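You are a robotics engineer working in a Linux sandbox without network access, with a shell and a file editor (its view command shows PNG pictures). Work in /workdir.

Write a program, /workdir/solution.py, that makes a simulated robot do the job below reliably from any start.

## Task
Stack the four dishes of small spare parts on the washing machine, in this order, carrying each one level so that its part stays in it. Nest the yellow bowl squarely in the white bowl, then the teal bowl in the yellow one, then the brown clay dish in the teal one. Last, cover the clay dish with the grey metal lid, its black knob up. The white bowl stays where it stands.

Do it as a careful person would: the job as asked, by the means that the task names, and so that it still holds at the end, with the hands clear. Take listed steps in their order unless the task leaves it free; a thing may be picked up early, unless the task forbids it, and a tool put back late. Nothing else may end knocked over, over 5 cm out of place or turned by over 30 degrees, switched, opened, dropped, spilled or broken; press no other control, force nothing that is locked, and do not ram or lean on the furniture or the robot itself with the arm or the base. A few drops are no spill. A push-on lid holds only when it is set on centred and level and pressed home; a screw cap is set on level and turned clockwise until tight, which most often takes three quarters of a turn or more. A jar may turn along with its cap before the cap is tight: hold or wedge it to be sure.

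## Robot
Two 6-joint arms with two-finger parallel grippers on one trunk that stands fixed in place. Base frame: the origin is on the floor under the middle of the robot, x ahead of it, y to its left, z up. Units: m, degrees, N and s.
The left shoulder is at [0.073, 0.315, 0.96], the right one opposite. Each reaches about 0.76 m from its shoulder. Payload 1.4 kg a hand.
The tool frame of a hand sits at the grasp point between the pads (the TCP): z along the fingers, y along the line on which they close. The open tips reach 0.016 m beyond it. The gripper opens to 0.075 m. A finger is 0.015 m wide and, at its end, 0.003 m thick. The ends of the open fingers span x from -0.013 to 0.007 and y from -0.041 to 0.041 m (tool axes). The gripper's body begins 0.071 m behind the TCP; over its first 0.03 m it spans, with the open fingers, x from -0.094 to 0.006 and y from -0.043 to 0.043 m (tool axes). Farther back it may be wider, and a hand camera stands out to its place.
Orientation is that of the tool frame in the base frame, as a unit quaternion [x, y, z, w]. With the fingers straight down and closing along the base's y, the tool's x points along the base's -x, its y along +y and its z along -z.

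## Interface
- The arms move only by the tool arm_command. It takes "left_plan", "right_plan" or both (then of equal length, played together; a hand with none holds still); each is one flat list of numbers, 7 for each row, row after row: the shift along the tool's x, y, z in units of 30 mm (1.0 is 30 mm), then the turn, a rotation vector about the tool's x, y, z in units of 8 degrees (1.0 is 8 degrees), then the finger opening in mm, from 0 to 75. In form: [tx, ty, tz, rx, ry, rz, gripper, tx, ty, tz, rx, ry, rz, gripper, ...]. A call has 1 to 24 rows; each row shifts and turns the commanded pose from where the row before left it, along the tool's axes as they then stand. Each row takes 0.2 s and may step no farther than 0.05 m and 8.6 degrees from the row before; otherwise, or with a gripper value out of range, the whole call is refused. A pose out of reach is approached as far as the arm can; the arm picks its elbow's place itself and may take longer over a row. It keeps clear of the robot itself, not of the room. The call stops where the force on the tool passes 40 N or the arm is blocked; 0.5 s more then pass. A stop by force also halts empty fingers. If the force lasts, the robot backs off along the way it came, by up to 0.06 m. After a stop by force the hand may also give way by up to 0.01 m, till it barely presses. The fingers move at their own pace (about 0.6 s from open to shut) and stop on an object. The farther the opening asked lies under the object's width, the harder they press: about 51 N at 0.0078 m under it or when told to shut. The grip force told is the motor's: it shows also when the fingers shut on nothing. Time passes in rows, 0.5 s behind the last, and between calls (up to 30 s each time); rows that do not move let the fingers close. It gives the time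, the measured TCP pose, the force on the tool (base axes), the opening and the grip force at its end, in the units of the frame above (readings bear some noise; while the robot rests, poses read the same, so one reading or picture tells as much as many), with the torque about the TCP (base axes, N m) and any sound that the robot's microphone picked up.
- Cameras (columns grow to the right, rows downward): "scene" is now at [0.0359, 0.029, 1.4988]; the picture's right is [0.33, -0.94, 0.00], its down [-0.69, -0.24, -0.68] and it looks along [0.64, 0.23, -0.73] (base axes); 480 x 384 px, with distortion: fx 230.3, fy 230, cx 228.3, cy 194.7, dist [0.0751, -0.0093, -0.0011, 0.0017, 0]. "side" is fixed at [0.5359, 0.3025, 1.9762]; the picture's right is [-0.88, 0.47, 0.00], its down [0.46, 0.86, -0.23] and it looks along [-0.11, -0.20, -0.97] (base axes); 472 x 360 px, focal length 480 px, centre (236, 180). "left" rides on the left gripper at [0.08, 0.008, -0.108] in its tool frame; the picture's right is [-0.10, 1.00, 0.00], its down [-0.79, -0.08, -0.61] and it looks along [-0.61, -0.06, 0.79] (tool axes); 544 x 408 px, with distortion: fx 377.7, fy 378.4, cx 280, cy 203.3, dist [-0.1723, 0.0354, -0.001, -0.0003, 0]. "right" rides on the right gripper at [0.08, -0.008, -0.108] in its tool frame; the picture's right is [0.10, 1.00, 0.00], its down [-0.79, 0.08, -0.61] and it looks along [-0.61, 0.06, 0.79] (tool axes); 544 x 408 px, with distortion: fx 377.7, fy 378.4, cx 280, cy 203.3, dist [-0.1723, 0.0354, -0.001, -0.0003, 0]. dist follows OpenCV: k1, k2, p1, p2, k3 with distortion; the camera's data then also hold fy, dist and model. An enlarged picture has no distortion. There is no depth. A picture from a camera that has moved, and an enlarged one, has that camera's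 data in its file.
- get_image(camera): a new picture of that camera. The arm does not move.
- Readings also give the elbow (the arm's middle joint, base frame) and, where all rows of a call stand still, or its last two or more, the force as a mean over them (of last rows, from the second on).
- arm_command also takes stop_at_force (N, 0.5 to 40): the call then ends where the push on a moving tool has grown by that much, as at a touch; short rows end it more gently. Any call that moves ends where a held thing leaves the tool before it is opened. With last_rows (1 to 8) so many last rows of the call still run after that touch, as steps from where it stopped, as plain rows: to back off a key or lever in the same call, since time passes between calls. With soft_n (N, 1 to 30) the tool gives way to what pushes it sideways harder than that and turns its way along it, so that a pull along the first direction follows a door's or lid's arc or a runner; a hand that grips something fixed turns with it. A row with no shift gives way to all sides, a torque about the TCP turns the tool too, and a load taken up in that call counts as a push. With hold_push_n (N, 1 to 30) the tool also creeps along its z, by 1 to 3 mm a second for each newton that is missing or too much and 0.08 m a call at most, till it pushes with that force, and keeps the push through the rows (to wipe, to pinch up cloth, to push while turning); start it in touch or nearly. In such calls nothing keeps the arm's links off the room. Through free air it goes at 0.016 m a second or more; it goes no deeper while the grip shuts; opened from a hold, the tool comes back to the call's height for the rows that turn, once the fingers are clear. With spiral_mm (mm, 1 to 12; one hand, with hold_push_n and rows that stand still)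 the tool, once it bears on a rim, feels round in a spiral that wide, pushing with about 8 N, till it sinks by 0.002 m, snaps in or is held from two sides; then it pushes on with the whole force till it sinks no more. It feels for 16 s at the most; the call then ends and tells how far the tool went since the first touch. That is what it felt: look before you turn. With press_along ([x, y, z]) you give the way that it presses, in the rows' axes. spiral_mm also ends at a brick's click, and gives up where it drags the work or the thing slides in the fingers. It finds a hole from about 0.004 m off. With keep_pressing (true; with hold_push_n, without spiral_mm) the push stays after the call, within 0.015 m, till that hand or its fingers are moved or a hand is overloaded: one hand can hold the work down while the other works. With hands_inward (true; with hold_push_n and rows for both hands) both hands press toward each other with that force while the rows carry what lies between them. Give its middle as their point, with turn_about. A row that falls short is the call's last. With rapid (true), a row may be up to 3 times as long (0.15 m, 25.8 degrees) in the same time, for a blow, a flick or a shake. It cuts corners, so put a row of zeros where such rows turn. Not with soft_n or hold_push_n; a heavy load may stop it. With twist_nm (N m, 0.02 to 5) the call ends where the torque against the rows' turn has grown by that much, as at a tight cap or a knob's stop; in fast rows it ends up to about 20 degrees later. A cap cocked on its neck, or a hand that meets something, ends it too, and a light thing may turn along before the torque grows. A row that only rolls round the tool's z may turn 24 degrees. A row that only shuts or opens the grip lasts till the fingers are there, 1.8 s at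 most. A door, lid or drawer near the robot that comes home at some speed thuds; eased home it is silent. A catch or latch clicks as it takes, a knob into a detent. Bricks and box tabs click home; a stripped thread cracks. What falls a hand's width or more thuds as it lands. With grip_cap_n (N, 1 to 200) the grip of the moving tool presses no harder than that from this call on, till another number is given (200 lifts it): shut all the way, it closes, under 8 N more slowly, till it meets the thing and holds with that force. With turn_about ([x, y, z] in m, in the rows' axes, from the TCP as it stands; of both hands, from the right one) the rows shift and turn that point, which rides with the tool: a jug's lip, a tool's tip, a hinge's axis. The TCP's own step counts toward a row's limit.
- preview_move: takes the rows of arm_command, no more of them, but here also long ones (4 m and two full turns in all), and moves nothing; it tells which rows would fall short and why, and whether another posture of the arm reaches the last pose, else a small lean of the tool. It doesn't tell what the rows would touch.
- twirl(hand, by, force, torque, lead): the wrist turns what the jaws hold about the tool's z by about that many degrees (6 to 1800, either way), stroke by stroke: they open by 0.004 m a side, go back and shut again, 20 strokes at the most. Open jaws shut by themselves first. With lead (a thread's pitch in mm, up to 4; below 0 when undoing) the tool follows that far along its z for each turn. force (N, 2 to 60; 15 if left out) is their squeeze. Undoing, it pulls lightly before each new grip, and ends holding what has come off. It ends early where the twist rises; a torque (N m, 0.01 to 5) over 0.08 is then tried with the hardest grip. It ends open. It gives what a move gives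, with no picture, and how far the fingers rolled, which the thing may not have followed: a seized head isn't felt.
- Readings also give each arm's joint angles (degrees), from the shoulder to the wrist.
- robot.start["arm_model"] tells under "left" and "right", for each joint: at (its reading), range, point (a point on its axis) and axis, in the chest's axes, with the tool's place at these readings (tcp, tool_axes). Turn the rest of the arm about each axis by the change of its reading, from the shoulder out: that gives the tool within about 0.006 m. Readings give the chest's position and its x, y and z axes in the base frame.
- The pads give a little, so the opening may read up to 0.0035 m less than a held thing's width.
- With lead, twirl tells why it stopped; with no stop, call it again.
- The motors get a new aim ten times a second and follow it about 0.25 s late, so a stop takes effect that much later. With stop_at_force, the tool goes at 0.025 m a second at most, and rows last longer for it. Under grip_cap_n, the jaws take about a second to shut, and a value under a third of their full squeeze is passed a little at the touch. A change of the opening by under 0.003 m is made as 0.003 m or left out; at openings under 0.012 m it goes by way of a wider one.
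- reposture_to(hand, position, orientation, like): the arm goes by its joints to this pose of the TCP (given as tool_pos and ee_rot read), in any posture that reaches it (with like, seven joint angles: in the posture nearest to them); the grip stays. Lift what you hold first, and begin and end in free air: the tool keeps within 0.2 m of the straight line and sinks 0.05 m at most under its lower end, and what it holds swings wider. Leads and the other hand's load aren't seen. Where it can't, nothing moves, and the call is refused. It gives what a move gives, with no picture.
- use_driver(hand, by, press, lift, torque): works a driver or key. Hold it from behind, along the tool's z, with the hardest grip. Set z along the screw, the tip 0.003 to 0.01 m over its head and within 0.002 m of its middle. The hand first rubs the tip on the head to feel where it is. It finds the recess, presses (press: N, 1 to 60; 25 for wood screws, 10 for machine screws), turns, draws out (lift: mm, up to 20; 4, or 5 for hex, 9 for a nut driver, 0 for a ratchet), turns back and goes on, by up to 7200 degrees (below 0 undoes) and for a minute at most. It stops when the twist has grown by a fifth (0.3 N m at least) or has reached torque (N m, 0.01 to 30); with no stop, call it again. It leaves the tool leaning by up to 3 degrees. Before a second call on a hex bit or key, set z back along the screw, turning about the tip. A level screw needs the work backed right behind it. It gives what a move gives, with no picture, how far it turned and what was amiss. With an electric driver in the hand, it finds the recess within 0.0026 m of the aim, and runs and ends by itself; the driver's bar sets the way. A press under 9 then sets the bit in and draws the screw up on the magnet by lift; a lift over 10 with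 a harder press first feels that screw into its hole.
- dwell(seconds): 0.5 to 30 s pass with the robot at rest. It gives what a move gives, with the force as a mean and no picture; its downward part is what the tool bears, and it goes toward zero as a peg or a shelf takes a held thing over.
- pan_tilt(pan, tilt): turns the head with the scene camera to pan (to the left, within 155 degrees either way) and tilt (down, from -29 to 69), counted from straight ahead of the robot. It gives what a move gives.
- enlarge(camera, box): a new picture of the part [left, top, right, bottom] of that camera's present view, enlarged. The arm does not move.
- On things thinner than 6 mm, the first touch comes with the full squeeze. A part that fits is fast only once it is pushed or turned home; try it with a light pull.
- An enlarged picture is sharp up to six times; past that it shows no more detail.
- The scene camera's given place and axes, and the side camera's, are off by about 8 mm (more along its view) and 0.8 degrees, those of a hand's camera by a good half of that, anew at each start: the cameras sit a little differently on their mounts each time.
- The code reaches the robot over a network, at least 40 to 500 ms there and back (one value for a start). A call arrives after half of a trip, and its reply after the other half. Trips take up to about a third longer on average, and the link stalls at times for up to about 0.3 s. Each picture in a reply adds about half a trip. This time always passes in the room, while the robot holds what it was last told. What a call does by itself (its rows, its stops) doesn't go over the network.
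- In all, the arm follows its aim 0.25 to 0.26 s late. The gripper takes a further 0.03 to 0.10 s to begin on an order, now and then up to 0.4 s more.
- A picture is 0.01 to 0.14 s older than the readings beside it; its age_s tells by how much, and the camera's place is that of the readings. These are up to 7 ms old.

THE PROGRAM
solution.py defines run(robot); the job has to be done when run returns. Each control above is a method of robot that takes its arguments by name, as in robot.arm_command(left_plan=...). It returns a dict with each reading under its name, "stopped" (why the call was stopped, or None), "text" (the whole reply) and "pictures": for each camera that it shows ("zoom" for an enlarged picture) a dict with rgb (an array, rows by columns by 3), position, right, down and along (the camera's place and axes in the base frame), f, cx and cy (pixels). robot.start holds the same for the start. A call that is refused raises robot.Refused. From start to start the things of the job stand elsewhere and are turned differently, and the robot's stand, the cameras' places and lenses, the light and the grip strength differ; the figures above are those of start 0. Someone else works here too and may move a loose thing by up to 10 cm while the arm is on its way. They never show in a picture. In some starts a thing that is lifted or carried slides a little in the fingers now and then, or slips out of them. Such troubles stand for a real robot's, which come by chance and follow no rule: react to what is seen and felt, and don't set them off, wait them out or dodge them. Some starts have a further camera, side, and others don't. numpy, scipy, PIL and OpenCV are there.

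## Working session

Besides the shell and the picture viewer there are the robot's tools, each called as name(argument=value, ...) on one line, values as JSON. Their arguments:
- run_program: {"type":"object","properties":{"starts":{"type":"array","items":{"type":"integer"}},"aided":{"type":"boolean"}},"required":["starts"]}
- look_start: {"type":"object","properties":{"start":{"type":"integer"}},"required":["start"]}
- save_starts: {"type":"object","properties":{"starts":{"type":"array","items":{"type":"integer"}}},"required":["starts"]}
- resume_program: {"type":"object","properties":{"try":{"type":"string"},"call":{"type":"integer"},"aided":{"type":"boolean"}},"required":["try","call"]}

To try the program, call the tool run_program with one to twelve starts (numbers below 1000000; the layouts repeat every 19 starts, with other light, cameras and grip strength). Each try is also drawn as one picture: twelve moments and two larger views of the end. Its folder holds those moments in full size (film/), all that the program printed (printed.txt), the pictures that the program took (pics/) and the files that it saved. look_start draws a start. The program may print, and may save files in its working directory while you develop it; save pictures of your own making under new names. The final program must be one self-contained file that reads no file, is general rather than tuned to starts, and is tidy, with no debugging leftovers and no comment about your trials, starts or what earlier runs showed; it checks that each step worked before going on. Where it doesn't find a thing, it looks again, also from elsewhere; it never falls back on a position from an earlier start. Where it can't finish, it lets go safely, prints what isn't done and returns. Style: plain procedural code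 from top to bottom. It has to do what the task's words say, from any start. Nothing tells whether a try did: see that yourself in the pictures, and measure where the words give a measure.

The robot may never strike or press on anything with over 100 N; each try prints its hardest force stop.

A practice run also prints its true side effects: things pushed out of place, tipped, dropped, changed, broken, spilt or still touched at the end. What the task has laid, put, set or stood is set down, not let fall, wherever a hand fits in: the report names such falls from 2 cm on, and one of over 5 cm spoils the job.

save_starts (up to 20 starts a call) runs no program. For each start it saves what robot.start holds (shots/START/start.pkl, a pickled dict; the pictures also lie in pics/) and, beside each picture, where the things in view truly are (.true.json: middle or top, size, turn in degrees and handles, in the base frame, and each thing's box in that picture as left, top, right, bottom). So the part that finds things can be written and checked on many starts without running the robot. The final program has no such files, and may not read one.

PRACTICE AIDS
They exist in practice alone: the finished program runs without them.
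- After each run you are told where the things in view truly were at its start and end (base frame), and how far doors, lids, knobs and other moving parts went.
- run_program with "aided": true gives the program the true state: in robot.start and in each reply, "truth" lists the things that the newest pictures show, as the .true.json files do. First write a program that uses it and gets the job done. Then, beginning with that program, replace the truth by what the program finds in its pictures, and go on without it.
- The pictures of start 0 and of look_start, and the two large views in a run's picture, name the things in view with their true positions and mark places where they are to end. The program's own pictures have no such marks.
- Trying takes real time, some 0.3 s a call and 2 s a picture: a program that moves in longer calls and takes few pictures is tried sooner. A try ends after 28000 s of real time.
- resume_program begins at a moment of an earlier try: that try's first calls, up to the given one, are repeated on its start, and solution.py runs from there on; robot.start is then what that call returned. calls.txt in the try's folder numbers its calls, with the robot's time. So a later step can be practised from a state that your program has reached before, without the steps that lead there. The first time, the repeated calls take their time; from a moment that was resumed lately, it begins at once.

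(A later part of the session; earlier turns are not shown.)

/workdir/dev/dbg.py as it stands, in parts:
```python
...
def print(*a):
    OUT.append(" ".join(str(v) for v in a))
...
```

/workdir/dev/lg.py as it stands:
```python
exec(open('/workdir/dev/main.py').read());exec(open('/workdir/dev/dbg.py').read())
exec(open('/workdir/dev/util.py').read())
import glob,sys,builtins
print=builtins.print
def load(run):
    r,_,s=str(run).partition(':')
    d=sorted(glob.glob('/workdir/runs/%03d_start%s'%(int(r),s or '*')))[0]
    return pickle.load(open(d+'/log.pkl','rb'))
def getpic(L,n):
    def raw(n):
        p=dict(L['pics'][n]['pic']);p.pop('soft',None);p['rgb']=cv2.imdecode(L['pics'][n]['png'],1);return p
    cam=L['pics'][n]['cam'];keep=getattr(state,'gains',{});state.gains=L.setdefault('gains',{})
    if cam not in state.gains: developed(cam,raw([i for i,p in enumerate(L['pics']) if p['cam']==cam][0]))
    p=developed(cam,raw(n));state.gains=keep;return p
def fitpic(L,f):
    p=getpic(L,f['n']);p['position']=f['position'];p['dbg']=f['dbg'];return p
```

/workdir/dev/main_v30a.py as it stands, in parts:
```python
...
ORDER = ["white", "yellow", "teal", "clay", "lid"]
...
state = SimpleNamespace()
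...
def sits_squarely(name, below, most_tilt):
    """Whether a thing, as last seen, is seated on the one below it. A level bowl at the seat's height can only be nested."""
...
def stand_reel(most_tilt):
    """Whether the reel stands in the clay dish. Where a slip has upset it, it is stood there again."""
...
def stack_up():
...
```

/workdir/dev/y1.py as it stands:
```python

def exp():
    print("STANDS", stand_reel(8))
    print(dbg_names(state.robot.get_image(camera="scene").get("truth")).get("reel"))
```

```bash
cd /workdir && cut -c1-230 runs/044_start101/dbg.txt | head -90
```

```text
  fit 1 left fingers d [-2.7 -3.5  3.3] tilt  m 0.92 c 1 dbt 0.5
  fit 2 right fingers d [ 2.6  1.8 -1.4] tilt  m 0.81 c 0 dbt 0.6
  fit 3 scene clay d [10.6 -5.   2.7] tilt [-0.7  0. ] m 0.75 c 1 dbt 1.1 err [11. -5.  2.]
  fit 5 scene lid d [ 3.9 -6.9 -6.5] tilt [-1.4  0.4] m 0.11 c 1 dbt 3.3 err [   4. -304.  -65.]
  fit 6 scene lid d [-16.9  -4.   13.6] tilt [0.7 1. ] m 0.20 c 1 dbt 5.0 err [302. 409. -44.]
  fit 7 scene lid d [-6.7  2.   2.5] tilt [ 2.  -0.6] m 0.14 c 1 dbt 4.2 err [ -88. -303.  -55.]
  fit 8 scene lid d [  2.2   2.1 -10.9] tilt [3.1 0.7] m 0.21 c 1 dbt 4.3 err [-16.  33. -69.]
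  fit 9 scene lid d [  2.8 -14.5 -10. ] tilt [  4.2 -50.9] m 0.61 c 1 dbt 2.6 err [ 9. -5.  1.]
worktop 0.85 clay [0.5213 0.06   0.9427] [0.51, 0.065, 0.969] lid [ 0.5267 -0.0375  0.9217] 62.95355385953733
snap begin lid call 12
plan lid right 75 90 55 -10.3
  fit 10 right lid d [-12.5   3.9  11. ] tilt [  5.  -52.3] m 0.81 c 1 dbt 0.7 err [-3. -1. 11.]
  fit 11 right lid d [-1.1  2.7 -0.1] tilt [  5.8 -52.3] m 0.61 c 1 dbt 0.5 err [-4.  1. 11.]
  fit 12 right lid d [ 0.   0.5 -0.9] tilt [  5.7 -52.4] m 0.61 c 1 dbt 0.2 err [-4.  2. 10.]
  before close t 320.1 w 0.075 0.0 F [-2.6, -2.2, 2.0] lag [ 2. -1. -1.] | clay [0.51, 0.065, 0.969] 0 72.0 | lid [0.519, -0.053, 0.931] 62 114.0
  touch t 324.6 w 0.0335 6.0 F [-0.9, 0.1, 1.1] lag [ 3. -0. -2.] | clay [0.51, 0.066, 0.969] 1 72.0 | lid [0.52, -0.053, 0.931] 62 114.0
  closed t 325.5 w 0.0329 27.6 F [-1.7, 0.0, 0.5] lag [ 3. -0. -2.] | clay [0.51, 0.066, 0.969] 1 72.0 | lid [0.52, -0.053, 0.931] 62 114.0
  fit 13 scene lid d [ 0.8  0.5 -4.1] tilt [  5.4 -50.8] m 0.57 c 1 dbt 3.6 err [12. -5. -3.]
  lifted t 329.5 w 0.0329 28.4 F [0.7, 0.0, -2.9] lag [ 1. -1. -7.] | clay [0.51, 0.066, 0.969] 1 72.0 | lid [0.522, -0.104, 0.958] 62 100.0
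  fit 14 scene lid d [-7.2 -1.3  8.9] tilt [-1.4  0.9] m 0.49 c 1 dbt 1.2 err [ 7. -5. -0.]
  beside t 341.3 w 0.0329 28.2 F [3.3, 1.8, 2.0] lag [ 3. -0. -4.] | clay [0.51, 0.066, 0.969] 1 72.0 | lid [0.449, -0.134, 1.059] 1 112.0
  fit 15 scene clay d [-0.5  0.   0.5] tilt [-0.6  0.2] m 0.86 c 1 dbt 1.2 err [10. -6.  2.]
  way t 344.2 w 0.0325 28.0 F [-5.9, -3.8, -4.4] lag [ 2. -1. -8.] | clay [0.51, 0.066, 0.969] 1 72.0 | lid [0.47, -0.077, 1.043] 2 119.0
  way t 348.8 w 0.0325 27.3 F [-6.6, -5.3, -4.5] lag [ 2. -2. -6.] | clay [0.51, 0.066, 0.969] 1 72.0 | lid [0.518, 0.062, 1.045] 2 129.0
  fit 16 scene lid d [ 5.6 -2.2 -2.4] tilt [-0.2 -2.8] m 0.43 c 1 dbt 1.7 err [ 8. -6.  1.]
   over [ 6.1 -3.3 -0.9] 2.8
  fit 17 scene lid d [-0.5  0.8  0.6] tilt [-0.1  0. ] m 0.43 c 1 dbt 2.0 err [ 9. -6.  1.]
   over [-0.3  0.2  0.3] 0.1
  fit 17 scene clay d [-0.5  0.2  0.6] tilt [-0.5 -0. ] m 0.36 c 0 dbt 2.3 err [10. -6.  3.]
snap over lid call 35
  fit 18 scene lid d [-1.  -0.3  1.2] tilt [-0.1  0.2] m 0.42 c 1 dbt 1.9 err [ 8. -6.  3.]
  fit 19 scene lid d [-1.1 -1.   0.4] tilt [-0.2  0.9] m 0.45 c 1 dbt 1.5 err [ 6. -7.  5.]
   bear [-1.8 -0.2 22.4] [-0.2  0.9] sunk 4.3 excess 0.0
  down t 351.7 w 0.0325 28.2 F [0.7, 1.3, -2.4] lag [ 2. -2. -7.] | clay [0.51, 0.066, 0.969] 1 72.0 | lid [0.512, 0.067, 1.04] 1 129.0
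  fit 20 scene lid d [ 0.   1.2 -0.8] tilt [-0.4  0.6] m 0.44 c 1 dbt 1.5 err [ 6. -7.  4.]
   bear [-1.1  1.  13.6] [-0.4  0.6] sunk 8.4 excess 0.0
  down t 352.9 w 0.0325 27.3 F [6.8, 4.3, 2.8] lag [  2.  -2. -11.] | clay [0.51, 0.066, 0.969] 1 72.0 | lid [0.512, 0.068, 1.032] 1 129.0
  fit 21 scene lid d [-0.8  1.1  0.3] tilt [-0.1  0.4] m 0.40 c 1 dbt 1.5 err [ 7. -6.  4.]
   bear [-1.5  0.6 10.5] [-0.1  0.4] sunk 3.2 excess 0.0
  down t 354.1 w 0.0325 27.5 F [5.7, 5.3, 2.9] lag [  2.  -2. -10.] | clay [0.51, 0.066, 0.969] 1 72.0 | lid [0.511, 0.067, 1.029] 1 129.0
  fit 22 scene lid d [ 0.6  1.3 -1.3] tilt [-0.4 -0.6] m 0.41 c 1 dbt 1.5 err [ 8. -7.  2.]
   bear [1.  1.1 5.9] [-0.4 -0.6] sunk 3.8 excess 0.0
  down t 355.4 w 0.0325 27.6 F [5.3, 4.3, 1.2] lag [ 1. -2. -9.] | clay [0.51, 0.066, 0.969] 1 72.0 | lid [0.512, 0.068, 1.026] 0 129.0
  fit 23 scene lid d [ 0.   0.7 -0. ] tilt [-1.   0.3] m 0.38 c 1 dbt 1.5 err [ 7. -6.  3.]
   bear [-0.8 -0.4  2.1] [-1.   0.3] sunk 4.4 excess 0.0
  down t 356.6 w 0.0325 28.3 F [0.7, 0.4, -1.8] lag [  1.  -2. -10.] | clay [0.51, 0.066, 0.969] 1 72.0 | lid [0.511, 0.066, 1.021] 1 129.0
  fit 24 scene lid d [0.5 1.3 0.7] tilt [-0.9  0.6] m 0.40 c 1 dbt 1.5 err [ 8. -6.  3.]
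   bear [0.5 0.7 2.1] [-0.9  0.6] sunk 0.4 excess 3.6
  down t 357.8 w 0.0325 28.4 F [1.6, 2.3, 1.0] lag [ 1. -2. -7.] | clay [0.51, 0.066, 0.969] 1 72.0 | lid [0.512, 0.067, 1.021] 0 129.0
  fit 25 scene lid d [-0.1  1.6  1.2] tilt [-0.7  0.7] m 0.43 c 1 dbt 1.5 err [ 8. -6.  4.]
   bear [-0.3  0.2  1.7] [-0.7  0.7] sunk 0.7 excess 6.9
  down t 359.1 w 0.0325 27.5 F [-2.2, -1.0, -0.5] lag [ 0. -2. -4.] | clay [0.51, 0.066, 0.969] 1 72.0 | lid [0.511, 0.066, 1.02] 0 129.0
  fit 26 scene lid d [0.6 1.8 1. ] tilt [-0.7  0.8] m 0.40 c 1 dbt 1.6 err [ 9. -6.  3.]
   bear [1.4 0.1 1.1] [-0.7  0.8] sunk 0.4 excess 10.5
  down t 360.3 w 0.0325 28.3 F [-4.9, -3.6, -3.3] lag [ 1. -0. -0.] | clay [0.51, 0.066, 0.969] 1 72.0 | lid [0.512, 0.066, 1.02] 1 129.0
  seated t 361.5 w 0.0325 27.8 F [-6.6, -5.4, -3.9] lag [ 2. -1. -1.] | clay [0.51, 0.066, 0.969] 1 72.0 | lid [0.514, 0.066, 1.02] 1 129.0
  clear t 378.7 w 0.0747 0.1 F [0.7, -0.7, 1.2] lag [ 1. -2. -0.] | clay [0.51, 0.066, 0.969] 1 72.0 | lid [0.514, 0.066, 1.02] 1 129.0
  fit 27 scene lid d [ 3.  -0.6  0.7] tilt [-0.5  0.2] m 0.80 c 1 dbt 1.2 err [ 9. -6.  3.]
   stands? lid [ 3.  -0.6  0.7] [-0.5  0.2]
['white', 'yellow', 'teal', 'clay', 'lid']
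```

View /workdir/runs/044_start101/film.png

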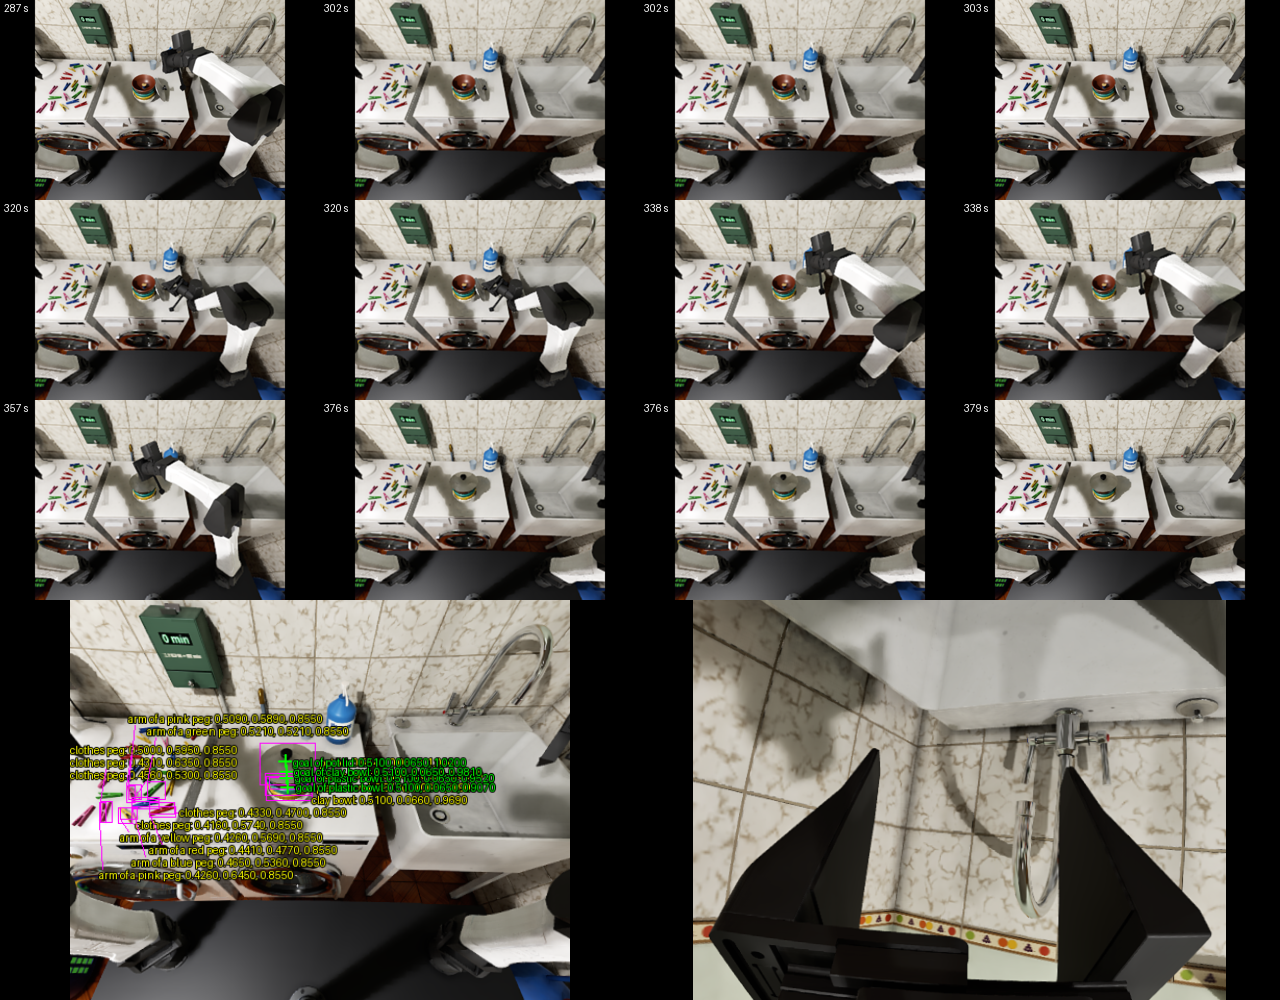

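```bash
cd /workdir && python3 dev/cold.py 3 dev/y1.py && echo ok
```

```text
ok
```

resume_program(try="034_start91", call=255, aided=true)

```text
start 91: the program ran to its end; ended at 378 s after 45 calls; force stops 0; side effects: reel tipped; reel was pushed out of place; picture: runs/045_start91/film.png
truly, at the start (base frame, m): plastic bowl middle [0.5, 0.213, 0.883], turned 90.0 degrees; breakfast bowl top [0.56, 0.013, 0.855], turned 90.0 degrees; plastic bowl middle [0.68, -0.177, 0.883], turned 90.0 degrees; mill bowl top [0.5, 0.213, 0.855], turned 90.0 degrees; clay bowl middle [0.68, 0.193, 0.878], turned 90.0 degrees; fruit bowl top [0.68, -0.177, 0.855], turned 90.0 degrees; pot lid middle [0.5, -0.197, 0.873], turned 90.0 degrees; coat button middle [0.5, 0.213, 0.857], turned 90.0 degrees; washing machine start button middle [0.404, -0.225, 0.76], slid to -0.0 (shut 0.0, open 0.002); clothes peg middle [0.483, 0.42, 0.855], turned 121.0 degrees; arm of a red peg middle [0.491, 0.427, 0.855], turned to -0.0 degrees (shut 0.0, open 22.0); washing machine soap drawer middle [0.487, 0.216, 0.77], slid to 0.0 (shut 0.0, open 0.2); tumble dryer start button middle [0.384, 0.415, 0.76], slid to -0.0 (shut 0.0, open 0.002); clothes peg middle [0.506, 0.48, 0.855], turned 113.0 degrees; washing machine power button middle [0.404, -0.12, 0.76], slid to -0.0 (shut 0.0, open 0.002); arm of a blue peg middle [0.515, 0.486, 0.855], turned to -0.0 degrees (shut 0.0, open 22.0)
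truly, at the end (base frame, m): plastic bowl middle [0.562, 0.009, 0.905], turned 65.0 degrees; breakfast bowl top [0.561, 0.009, 0.855], turned 87.0 degrees; plastic bowl middle [0.561, 0.009, 0.932], turned 100.0 degrees; mill bowl top [0.563, 0.009, 0.877], turned 65.0 degrees; clay bowl middle [0.548, 0.014, 0.965], turned 100.0 degrees; fruit bowl top [0.563, 0.008, 0.904], turned 100.0 degrees; pot lid middle [0.5, -0.197, 0.873], turned 90.0 degrees; clothes peg middle [0.466, 0.524, 0.855], turned 53.0 degrees; arm of a yellow peg middle [0.476, 0.519, 0.855], turned to -0.0 degrees (shut 0.0, open 22.0); clothes peg middle [0.481, 0.585, 0.855], turned -164.0 degrees; arm of a pink peg middle [0.476, 0.595, 0.855], turned to -0.0 degrees (shut 0.0, open 22.0); arm of a pink peg middle [0.465, 0.632, 0.855], turned to -0.0 degrees (shut 0.0, open 22.0); clothes peg middle [0.506, 0.48, 0.855], turned 113.0 degrees; clothes peg middle [0.465, 0.643, 0.855], turned -10.0 degrees; arm of a blue peg middle [0.515, 0.486, 0.855], turned to -0.0 degrees (shut 0.0, open 22.0); clothes peg middle [0.483, 0.42, 0.855], turned 121.0 degrees
truly, parts that move: washing machine start button slides from 0 (shut) to 2 (open) mm: -0 at the start, -0 to -0 on the way, -0 at the end; arm of a red peg turns from 0 (shut) to 22 (open) degrees: -0 at the start, -0 to -0 on the way, -0 at the end; washing machine soap drawer slides from 0 (shut) to 200 (open) mm: 0 at the start, 0 to 0 on the way, 0 at the end; tumble dryer start button slides from 0 (shut) to 2 (open) mm: -0 at the start, -0 to -0 on the way, -0 at the end; washing machine power button slides from 0 (shut) to 2 (open) mm: -0 at the start, -0 to -0 on the way, -0 at the end; arm of a blue peg turns from 0 (shut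) to 22 (open) degrees: -0 at the start, -0 to -0 on the way, -0 at the end; arm of a yellow peg turns from 0 (shut) to 22 (open) degrees: -0 at the start, -0 to -0 on the way, -0 at the end; arm of a green peg turns from 0 (shut) to 22 (open) degrees: -0 at the start, -0 to -0 on the way, -0 at the end
```

```bash
cd /workdir && cut -c1-230 runs/045_start91/dbg.txt | head -90
```

```text
  fit 1 left fingers d [-8.9 -6.8  1.9] tilt  m 0.74 c 0 dbt 0.5
  fit 2 right fingers d [ 6.1 -1.6 -0.6] tilt  m 0.94 c 1 dbt 0.5
  fit 3 scene clay d [-18.6   3.3  -7. ] tilt [2.6 0.1] m 0.71 c 1 dbt 1.2 err [-20.   3.  -6.]
  fit 5 scene lid d [ 2.  -1.6 -2.2] tilt [0.5 0.7] m 0.85 c 1 dbt 1.2 err [-20.   3.  -2.]
worktop 0.8477888843050416 clay [0.5349 0.0172 0.933 ] [0.556, 0.014, 0.967] lid [ 0.4795 -0.1941  0.8478] 0.8119193628434116
  fit 6 scene reel d [-5.9 -2.5 -0.2] tilt [2.5 0.3] m 0.28 c 1 dbt 2.3
  fit 6 scene reel d [-5.8  0.6 -1. ] tilt [56.9 -4.8] m 0.38 c 1 dbt 2.3
  fit 6 scene reel d [-4.3 -4.9 -1. ] tilt [46. 34.] m 0.53 c 1 dbt 2.3
  fit 6 scene reel d [-3.5  6.1  0.2] tilt [-43.8  34.5] m 0.38 c 1 dbt 2.3
  fit 6 scene reel d [-4.4  3.7 -0.9] tilt [-51.4  24.7] m 0.47 c 1 dbt 2.2
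reel (array([0.523, 0.035, 0.953]), array([ 0.8 ,  0.59, -0.06]))
   stands? clay [ 2.6  0.1 -0.1] [2.6 0.1]
reel plan 75.7 left [(array([0.518, 0.042, 0.964]), array([-26.,  33.,  72.,  39., -18.,  22.]), 140), (array([0.469, 0.216, 0.869]), array([-16.,  15., 120.,   8.,  16., -20.]), 140)]
  fit 7 left clay d [ 18.4   3.5 -10.3] tilt [ 6.9 -0.3] m 0.67 c 1 dbt 0.6 err [ -4.   7. -16.]
  fit 8 left clay d [ 4.4 -4.1  2.1] tilt [ 6.6 -0.3] m 0.63 c 1 dbt 0.4 err [  1.   4. -13.]
  fit 9 left clay d [-2.1  2.4 -1.9] tilt [4.8 0.2] m 0.24 c 1 dbt 0.6 err [  2.   5. -17.]
  fit 9 left clay d [-3.5  4.7  4.7] tilt [0.8 3.2] m 0.47 c 1 dbt 0.4 err [  2.   6. -11.]
  at t 343.0 w 0.0439 F [5.5, -2.3, 5.6] tcp [0.538 0.046 0.972] lag [ 9. -4. 19.] | reel [0.546, 0.029, 0.957] 89 | clay [0.557, 0.012, 0.968] 5
  shut t 344.9 w 0.0313 F [-1.6, 1.4, 2.3] tcp [0.538 0.045 0.967] lag [ 9. -4. 14.] | reel [0.546, 0.029, 0.957] 88 | clay [0.556, 0.012, 0.968] 6
  over t 357.4 w 0.0313 F [-2.3, 0.8, 2.2] tcp [0.469 0.215 0.875] lag [ 1. -1.  0.] | reel [0.48, 0.213, 0.864] 92 | clay [0.548, 0.014, 0.965] 17
  touch t 358.3 w 0.0313 F [0.6, -1.1, 4.1] tcp [0.471 0.215 0.874] lag [ 2. -1.  3.] | reel [0.482, 0.213, 0.864] 92 | clay [0.548, 0.014, 0.965] 17
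  touch t 359.3 w 0.0313 F [-0.8, -1.4, 4.3] tcp [0.471 0.215 0.874] lag [ 3. -1.  6.] | reel [0.482, 0.213, 0.864] 91 | clay [0.548, 0.014, 0.965] 17
  fit 10 scene clay d [ 0.2 -1.7 -3.6] tilt [16.5 -5. ] m 0.78 c 1 dbt 1.3 err [-18.   4.  -6.]
  fit 13 scene reel d [-9.5 -4.4 -0.8] tilt [ 5.1 -4.8] m 0.21 c 1 dbt 2.3
  fit 13 scene reel d [-6.6 -2.9  0.6] tilt [56.2  9. ] m 0.30 c 1 dbt 2.2
  fit 13 scene reel d [ 2.5 -2.1 -2.9] tilt [-7.1 56.8] m 0.62 c 1 dbt 2.1
reel (array([0.458, 0.213, 0.861]), array([-0.13,  0.99, -0.02]))
   stands? clay [ 2.8 -1.6 -3.6] [16.5 -5. ]
STANDS False
None
```

View /workdir/runs/045_start91/film.png

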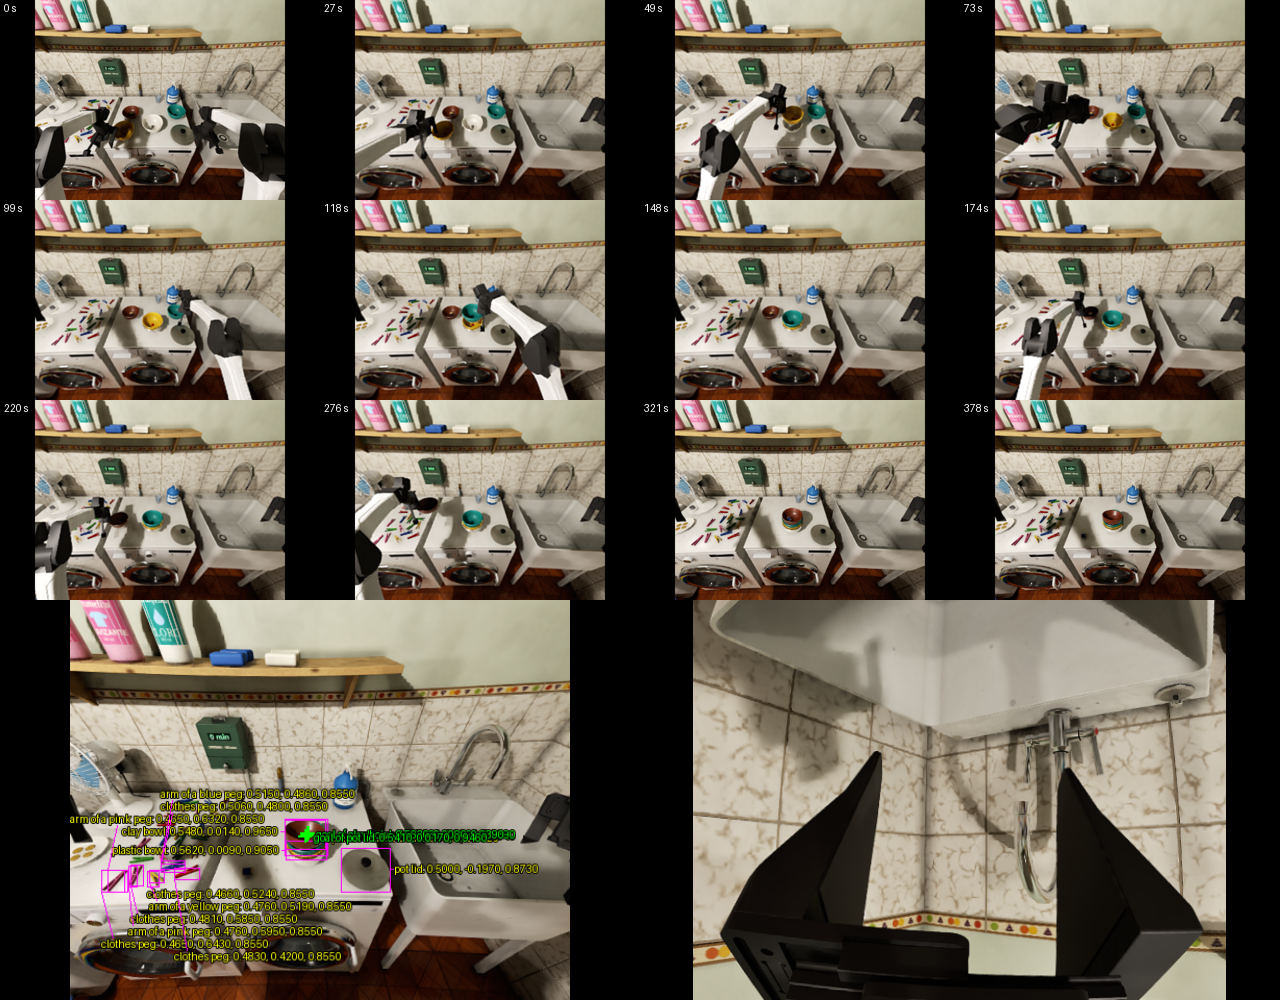

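```bash
cd /workdir && cat > dev/y3.py <<'E'

def exp():
    state.stack = ORDER[:3]
    stack_up()
    print(state.stack, state.part_kept)
E
python3 dev/cold.py 3 dev/y3.py && tail -2 runs/045_start91/calls.txt
```

```text
299 376.9 s enlarge
300 378.1 s get_image
```

```bash
cd /workdir && cat > dev/y3.py <<'E'

def exp():
    state.part_kept["clay"] = stand_reel(8)
    state.stack = ORDER[:4 if sits_squarely("clay", "teal", 8) else 3]
    stack_up()
    print(state.stack, state.part_kept)
E
python3 dev/cold.py 3 dev/y3.py
```

```text
(no output)
```

resume_program(try="034_start91", call=255, aided=true)

```text
start 91: the program ran to its end; ended at 431 s after 72 calls; force stops 0; side effects: reel tipped; reel was pushed out of place; picture: runs/046_start91/film.png
truly, at the start (base frame, m): plastic bowl middle [0.5, 0.213, 0.883], turned 90.0 degrees; breakfast bowl top [0.56, 0.013, 0.855], turned 90.0 degrees; plastic bowl middle [0.68, -0.177, 0.883], turned 90.0 degrees; mill bowl top [0.5, 0.213, 0.855], turned 90.0 degrees; clay bowl middle [0.68, 0.193, 0.878], turned 90.0 degrees; fruit bowl top [0.68, -0.177, 0.855], turned 90.0 degrees; pot lid middle [0.5, -0.197, 0.873], turned 90.0 degrees; coat button middle [0.5, 0.213, 0.857], turned 90.0 degrees; washing machine start button middle [0.404, -0.225, 0.76], slid to -0.0 (shut 0.0, open 0.002); clothes peg middle [0.483, 0.42, 0.855], turned 121.0 degrees; arm of a red peg middle [0.491, 0.427, 0.855], turned to -0.0 degrees (shut 0.0, open 22.0); washing machine soap drawer middle [0.487, 0.216, 0.77], slid to 0.0 (shut 0.0, open 0.2); tumble dryer start button middle [0.384, 0.415, 0.76], slid to -0.0 (shut 0.0, open 0.002); clothes peg middle [0.506, 0.48, 0.855], turned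 113.0 degrees; washing machine power button middle [0.404, -0.12, 0.76], slid to -0.0 (shut 0.0, open 0.002); arm of a blue peg middle [0.515, 0.486, 0.855], turned to -0.0 degrees (shut 0.0, open 22.0)
truly, at the end (base frame, m): plastic bowl middle [0.588, -0.006, 0.905], turned 73.0 degrees; plastic bowl middle [0.588, -0.007, 0.932], turned 109.0 degrees; clay bowl middle [0.581, -0.004, 0.964], turned 115.0 degrees; fruit bowl top [0.591, -0.007, 0.904], turned 109.0 degrees; pot lid middle [0.5, -0.197, 0.873], turned 90.0 degrees; thread reel middle [0.466, 0.215, 0.864], turned -3.0 degrees; clothes peg middle [0.483, 0.42, 0.855], turned 121.0 degrees; arm of a red peg middle [0.491, 0.427, 0.855], turned to -0.0 degrees (shut 0.0, open 22.0); washing machine soap drawer middle [0.487, 0.216, 0.77], slid to 0.0 (shut 0.0, open 0.2); arm of a yellow peg middle [0.582, 0.421, 0.855], turned to -0.0 degrees (shut 0.0, open 22.0); clothes peg middle [0.506, 0.48, 0.855], turned 113.0 degrees; clothes peg middle [0.579, 0.432, 0.855], turned 4.0 degrees; arm of a blue peg middle [0.515, 0.486, 0.855], turned to -0.0 degrees (shut 0.0, open 22.0); arm of a green peg middle [0.571, 0.471, 0.855], turned to -0.0 degrees (shut 0.0, open 22.0); arm of a yellow peg middle [0.476, 0.519, 0.855], turned to -0.0 degrees (shut 0.0, open 22.0); clothes peg middle [0.466, 0.524, 0.855], turned 53.0 degrees
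truly, parts that move: washing machine start button slides from 0 (shut) to 2 (open) mm: -0 at the start, -0 to -0 on the way, -0 at the end; arm of a red peg turns from 0 (shut) to 22 (open) degrees: -0 at the start, -0 to -0 on the way, -0 at the end; washing machine soap drawer slides from 0 (shut) to 200 (open) mm: 0 at the start, 0 to 0 on the way, 0 at the end; tumble dryer start button slides from 0 (shut) to 2 (open) mm: -0 at the start, -0 to -0 on the way, -0 at the end; washing machine power button slides from 0 (shut) to 2 (open) mm: -0 at the start, -0 to -0 on the way, -0 at the end; arm of a blue peg turns from 0 (shut) to 22 (open) degrees: -0 at the start, -0 to -0 on the way, -0 at the end; arm of a yellow peg turns from 0 (shut) to 22 (open) degrees: -0 at the start, -0 to -0 on the way, -0 at the end; arm of a pink peg turns from 0 (shut) to 22 (open) degrees: -0 at the start, -0 to -0 on the way, -0 at the end
The reel: it is no longer where it was seen.
The reel: it is no longer where it was seen.
  !! t 428.0 left hand out of reach, approached as far as the arm can row 4 (row 4: joint 4 at its end (1 is at the shou
Backing out: the left arm didn't get there: out of reach.
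  !! t 429.0 left hand out of reach, approached as far as the arm can row 2 (row 2: joint 4 at its end (1 is at the shou
Backing out: the left arm didn't get there: out of reach.
  !! t 429.9 left hand out of reach, approached as far as the arm can row 2 (row 2: joint 4 at its end (1 is at the shou
Backing out: the left arm didn't get there: out of reach.
  !! t 430.9 left hand out of reach, approached as far as the arm can row 2 (row 2: joint 4 at its end (1 is at the shou
Backing out: the left arm didn't get there: out of reach.
Traceback (most recent call last):
  File "solution.py", line 1071, in stand_reel
    move_reel(reel)
    ~~~~~~~~~^^^^^
!! jump white t 338.4 340.0 [0.56  0.013 0.883] [ 0.587 -0.006  0.883] tool 0.14 -> 0.13
```

```bash
cd /workdir && cut -c1-260 runs/046_start91/dbg.txt | head -90
```

```text
  fit 1 left fingers d [-8.8 -6.8  1.7] tilt  m 0.74 c 0 dbt 0.5
  fit 2 right fingers d [ 6.1 -1.6 -0.8] tilt  m 0.93 c 1 dbt 0.5
  fit 3 scene clay d [-18.6   3.3  -7. ] tilt [2.6 0.1] m 0.70 c 1 dbt 1.2 err [-20.   3.  -6.]
  fit 5 scene lid d [ 2.1 -1.6 -2.3] tilt [0.5 0.7] m 0.86 c 1 dbt 1.2 err [-20.   3.  -2.]
worktop 0.8477115506006218 clay [0.5348 0.0172 0.9331] [0.556, 0.014, 0.967] lid [ 0.4795 -0.1942  0.8477] 0.8012123701203702
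  fit 6 scene reel d [-2.4 -3.8 -0.5] tilt [-6.3  4.6] m 0.27 c 1 dbt 2.3
  fit 6 scene reel d [-6.5  0.7 -0.6] tilt [56.9 -5.8] m 0.38 c 1 dbt 2.3
  fit 6 scene reel d [-4.5 -5.  -0.8] tilt [46.  33.9] m 0.52 c 1 dbt 2.4
  fit 6 scene reel d [-3.8  3.6 -1.5] tilt [-51.4  24.7] m 0.45 c 1 dbt 2.2
reel (array([0.523, 0.035, 0.953]), array([ 0.8 ,  0.59, -0.06]))
   stands? clay [ 2.6  0.1 -0.1] [2.6 0.1]
reel plan 75.7 left [(array([0.518, 0.042, 0.964]), array([-26.,  33.,  72.,  39., -18.,  22.]), 140), (array([0.469, 0.216, 0.869]), array([-16.,  15., 120.,   8.,  16., -20.]), 140)]
  fit 7 left clay d [ 18.6   3.6 -10.4] tilt [ 6.9 -0.3] m 0.69 c 1 dbt 0.6 err [ -3.   7. -16.]
  fit 8 left clay d [ 3.7 -3.6  2.6] tilt [ 6.8 -0.3] m 0.61 c 1 dbt 0.4 err [  0.   4. -13.]
  fit 9 left clay d [-2.8  0.2 -2.4] tilt [ 5.6 -0.2] m 0.18 c 1 dbt 0.7 err [-25.  21. -19.]
The reel: it is no longer where it was seen.
  fit 10 scene clay d [ -4.4 -17.1  13.8] tilt [-4.7 -2.4] m 0.42 c 1 dbt 2.0 err [-45.   5.  10.]
  fit 10 scene clay d [ 25.7 -18.3  -2. ] tilt [ 4.9 -1.7] m 0.78 c 1 dbt 1.4 err [-19.   4.  -6.]
  fit 11 scene reel d [10.   0.9  0. ] tilt [-7.8 -3.4] m 0.41 c 1 dbt 2.3
  fit 11 scene reel d [-2.2 -5.5 -2.2] tilt [45.3 34.9] m 0.72 c 1 dbt 2.2
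  fit 11 scene reel d [-3.8  2.5 -1.5] tilt [-47.5  30.8] m 0.43 c 1 dbt 2.5
reel (array([ 0.573, -0.018,  0.95 ]), array([ 0.79,  0.61, -0.07]))
   stands? clay [ 28.3 -18.2  -2.1] [ 4.9 -1.7]
reel plan 38.6 left [(array([ 0.567, -0.01 ,  0.959]), array([-28.,  44.,  59.,  32., -18.,  17.]), 132), (array([0.473, 0.217, 0.871]), array([-11.,  37.,  80.,  53.,   2., -11.]), 170)]
  fit 12 left clay d [20.2  2.  -9.9] tilt [ 9.3 -1.6] m 0.74 c 1 dbt 0.5 err [ -1.   6. -15.]
  fit 13 left clay d [ 4.  -4.2  4.3] tilt [ 9.1 -1.6] m 0.64 c 1 dbt 0.4 err [  3.   2. -11.]
  fit 14 left clay d [-0.  -0.2  1.3] tilt [ 9.2 -1.7] m 0.65 c 1 dbt 0.5 err [  3.   1. -10.]
  at t 376.3 w 0.0435 F [-12.3, 6.3, -2.8] tcp [ 0.593 -0.014  0.959] lag [2. 0. 6.] | reel [0.595, -0.021, 0.953] 90 | clay [0.58, -0.004, 0.964] 4
  shut t 378.2 w 0.032 F [-2.1, 1.5, 0.3] tcp [ 0.593 -0.014  0.959] lag [ 2. -0.  6.] | reel [0.593, -0.021, 0.954] 90 | clay [0.581, -0.004, 0.964] 4
  over t 392.2 w 0.0309 F [-1.6, -0.3, 2.8] tcp [0.473 0.218 0.878] lag [-1.  0.  3.] | reel [0.465, 0.215, 0.864] 91 | clay [0.581, -0.004, 0.964] 4
  touch t 393.1 w 0.0309 F [3.1, -0.6, 5.6] tcp [0.473 0.218 0.878] lag [-1.  0.  6.] | reel [0.465, 0.215, 0.864] 91 | clay [0.581, -0.004, 0.964] 4
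  touch t 394.1 w 0.0313 F [4.4, -1.1, 6.3] tcp [0.473 0.218 0.878] lag [-1. -0.  9.] | reel [0.466, 0.215, 0.864] 90 | clay [0.581, -0.004, 0.964] 4
  fit 15 scene clay d [-0.4 -0.5 -0.4] tilt [ 3.8 -2.7] m 0.78 c 1 dbt 1.4 err [-20.   4.  -5.]
  fit 18 scene reel d [-3.2  0.3  0.1] tilt [-11.8  -8.5] m 0.34 c 1 dbt 2.2
  fit 18 scene reel d [ 1.8 -2.2 -3.1] tilt [ 3.5 57.2] m 0.62 c 1 dbt 2.1
reel (array([0.443, 0.216, 0.859]), array([0.04, 1.  , 0.  ]))
   stands? clay [ 28.  -18.7  -2.5] [ 3.8 -2.7]
reel plan 19.2 left [(array([0.443, 0.221, 0.866]), array([  8.,  37.,  95.,  55., -34., -78.]), 145), (array([0.555, 0.003, 0.959]), array([-31.,  45.,  54.,  42.,   1.,  -1.]), 140)]
  fit 19 left reel d [ 22.5  16.8 -46.1] tilt [ 5.4 57. ] m 0.28 c 0 dbt 3.1 err [  1.  35. -52.]
The reel: it is no longer where it was seen.
  !! t 428.0 left hand out of reach, approached as far as the arm can row 4 (row 4: joint 4 at its end (1 is at the shoulder); short by 0.006 m and 0.0 degrees)
Backing out: the left arm didn't get there: out of reach.
  !! t 429.0 left hand out of reach, approached as far as the arm can row 2 (row 2: joint 4 at its end (1 is at the shoulder); short by 0.005 m and 1.0 degrees)
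Backing out: the left arm didn't get there: out of reach.
  !! t 429.9 left hand out of reach, approached as far as the arm can row 2 (row 2: joint 4 at its end (1 is at the shoulder); short by 0.005 m and 1.0 degrees)
Backing out: the left arm didn't get there: out of reach.
  !! t 430.9 left hand out of reach, approached as far as the arm can row 2 (row 2: joint 4 at its end (1 is at the shoulder); short by 0.005 m and 1.0 degrees)
Backing out: the left arm didn't get there: out of reach.
Traceback (most recent call last):
  File "solution.py", line 1071, in stand_reel
    move_reel(reel)
    ~~~~~~~~~^^^^^^
  File "solution.py", line 1030, in move_reel
    come_down(hand, pick, *(dish if over_clay(pick[:3, 3]) else ("reel", reel)))
    ~~~~~~~~~^^^^^^^^^^^^^^^^^^^^^^^^^^^^^^^^^^^^^^^^^^^^^^^^^^^^^^^^^^^^^^^^^^^
  File "solution.py", line 1008, in come_down
    seen = hand_look(hand, name, seen, shift, tip)
  File "solution.py", line 784, in hand_look
    raise Setback("it is no longer where it was seen")
<run_path>.Setback: it is no longer where it was seen

During handling of the above exception, another exception occurred:

Traceback (most recent call last):
  File "solution.py", line 1217, in run
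    plain_run(Counting(robot))
    ~~~~~~~~~^^^^^^^^^^^^^^^^^
  File "solution.py", line 1254, in plain_run
    exp()
    ~~~^^
  File "solution.py", line 1226, in exp
    state.part_kept["clay"] = stand_reel(8)
                              ~~~~~~~~~~^^^
  File "solution.py", line 1074, in stand_reel
    back_out()
    ~~~~~~~~^^
  File "solution.py", line 998, in back_out
    raise Setback(f"the {state.busy} arm can't get clear")
<run_path>.Setback: the left arm can't get clear

!! jump white t 338.4 340.0 [0.56  0.013 0.883] [ 0.587 -0.006  0.883] tool 0.14 -> 0.13
```

View /workdir/runs/046_start91/film.png

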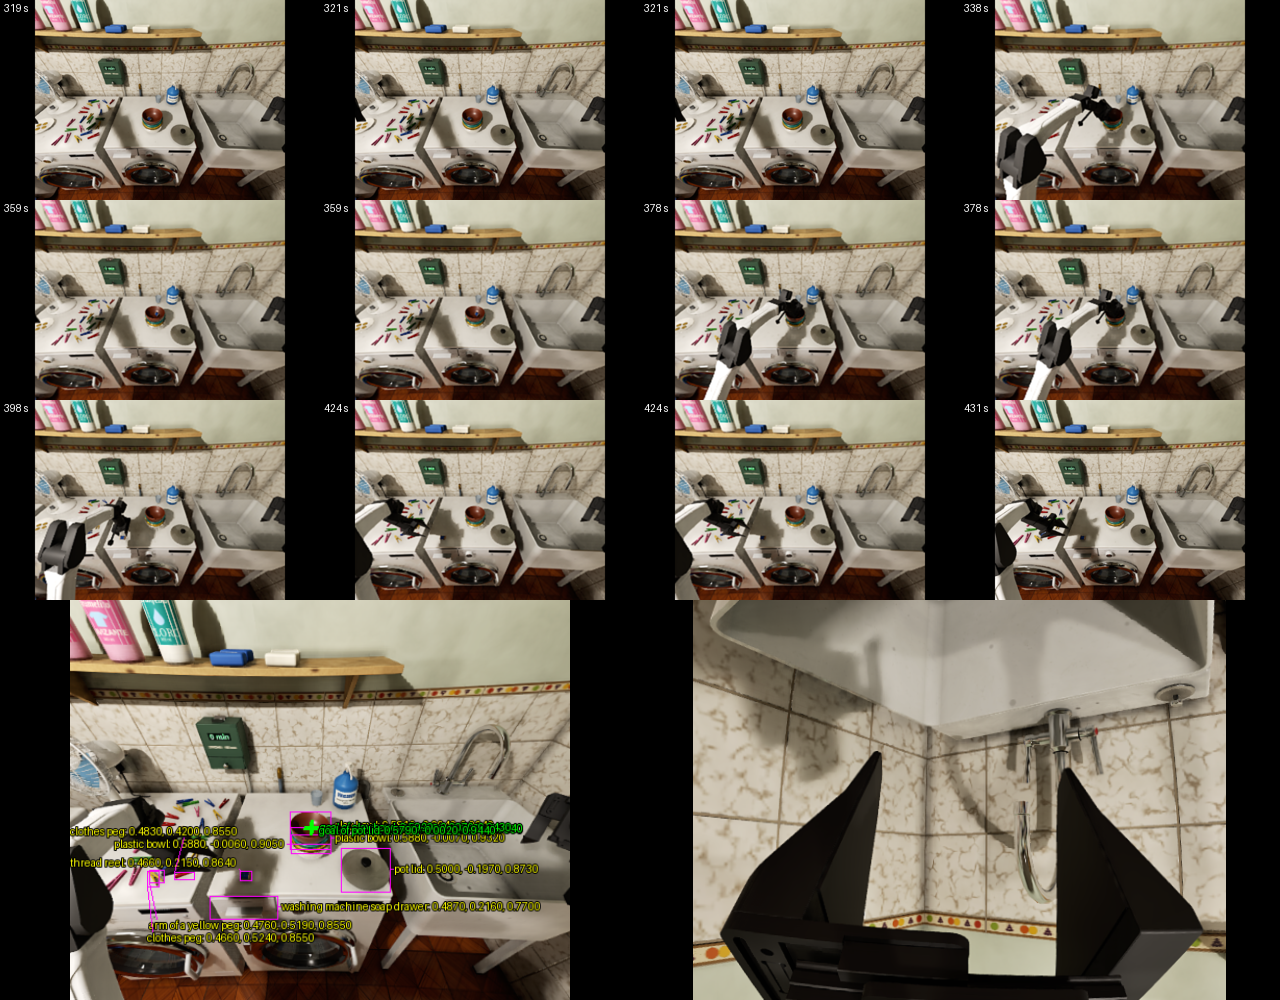

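```bash
cd /workdir && cat dev/pp.py | head -40; python3 dev/pp.py 2 544 46:91 19 9 14 18
```

```text
exec(open('/workdir/dev/lg.py').read())
cols=int(sys.argv[1]);w=int(sys.argv[2]);ims=[]
for a in sys.argv[3:]:
    if ':' in a: L=load(a)
    elif a[0]=='f':
        fs=[f for f in L['fits'] if f['n']==int(a[1:])]
        f=max(fs,key=lambda f:f['match']+.08*(f is fs[0]));ims.append(overlay(fitpic(L,f),w,'%d %s %.2f'%(f['n'],f['name'],f['match'])))
    else:
        im=getpic(L,int(a))['rgb'][...,::-1];k=w/im.shape[1];im=cv2.resize(im,None,fx=k,fy=k,interpolation=cv2.INTER_AREA).copy();cv2.putText(im,a,(3,14),0,.5,(255,0,255),1);ims.append(im)
grid(ims,cols)
```

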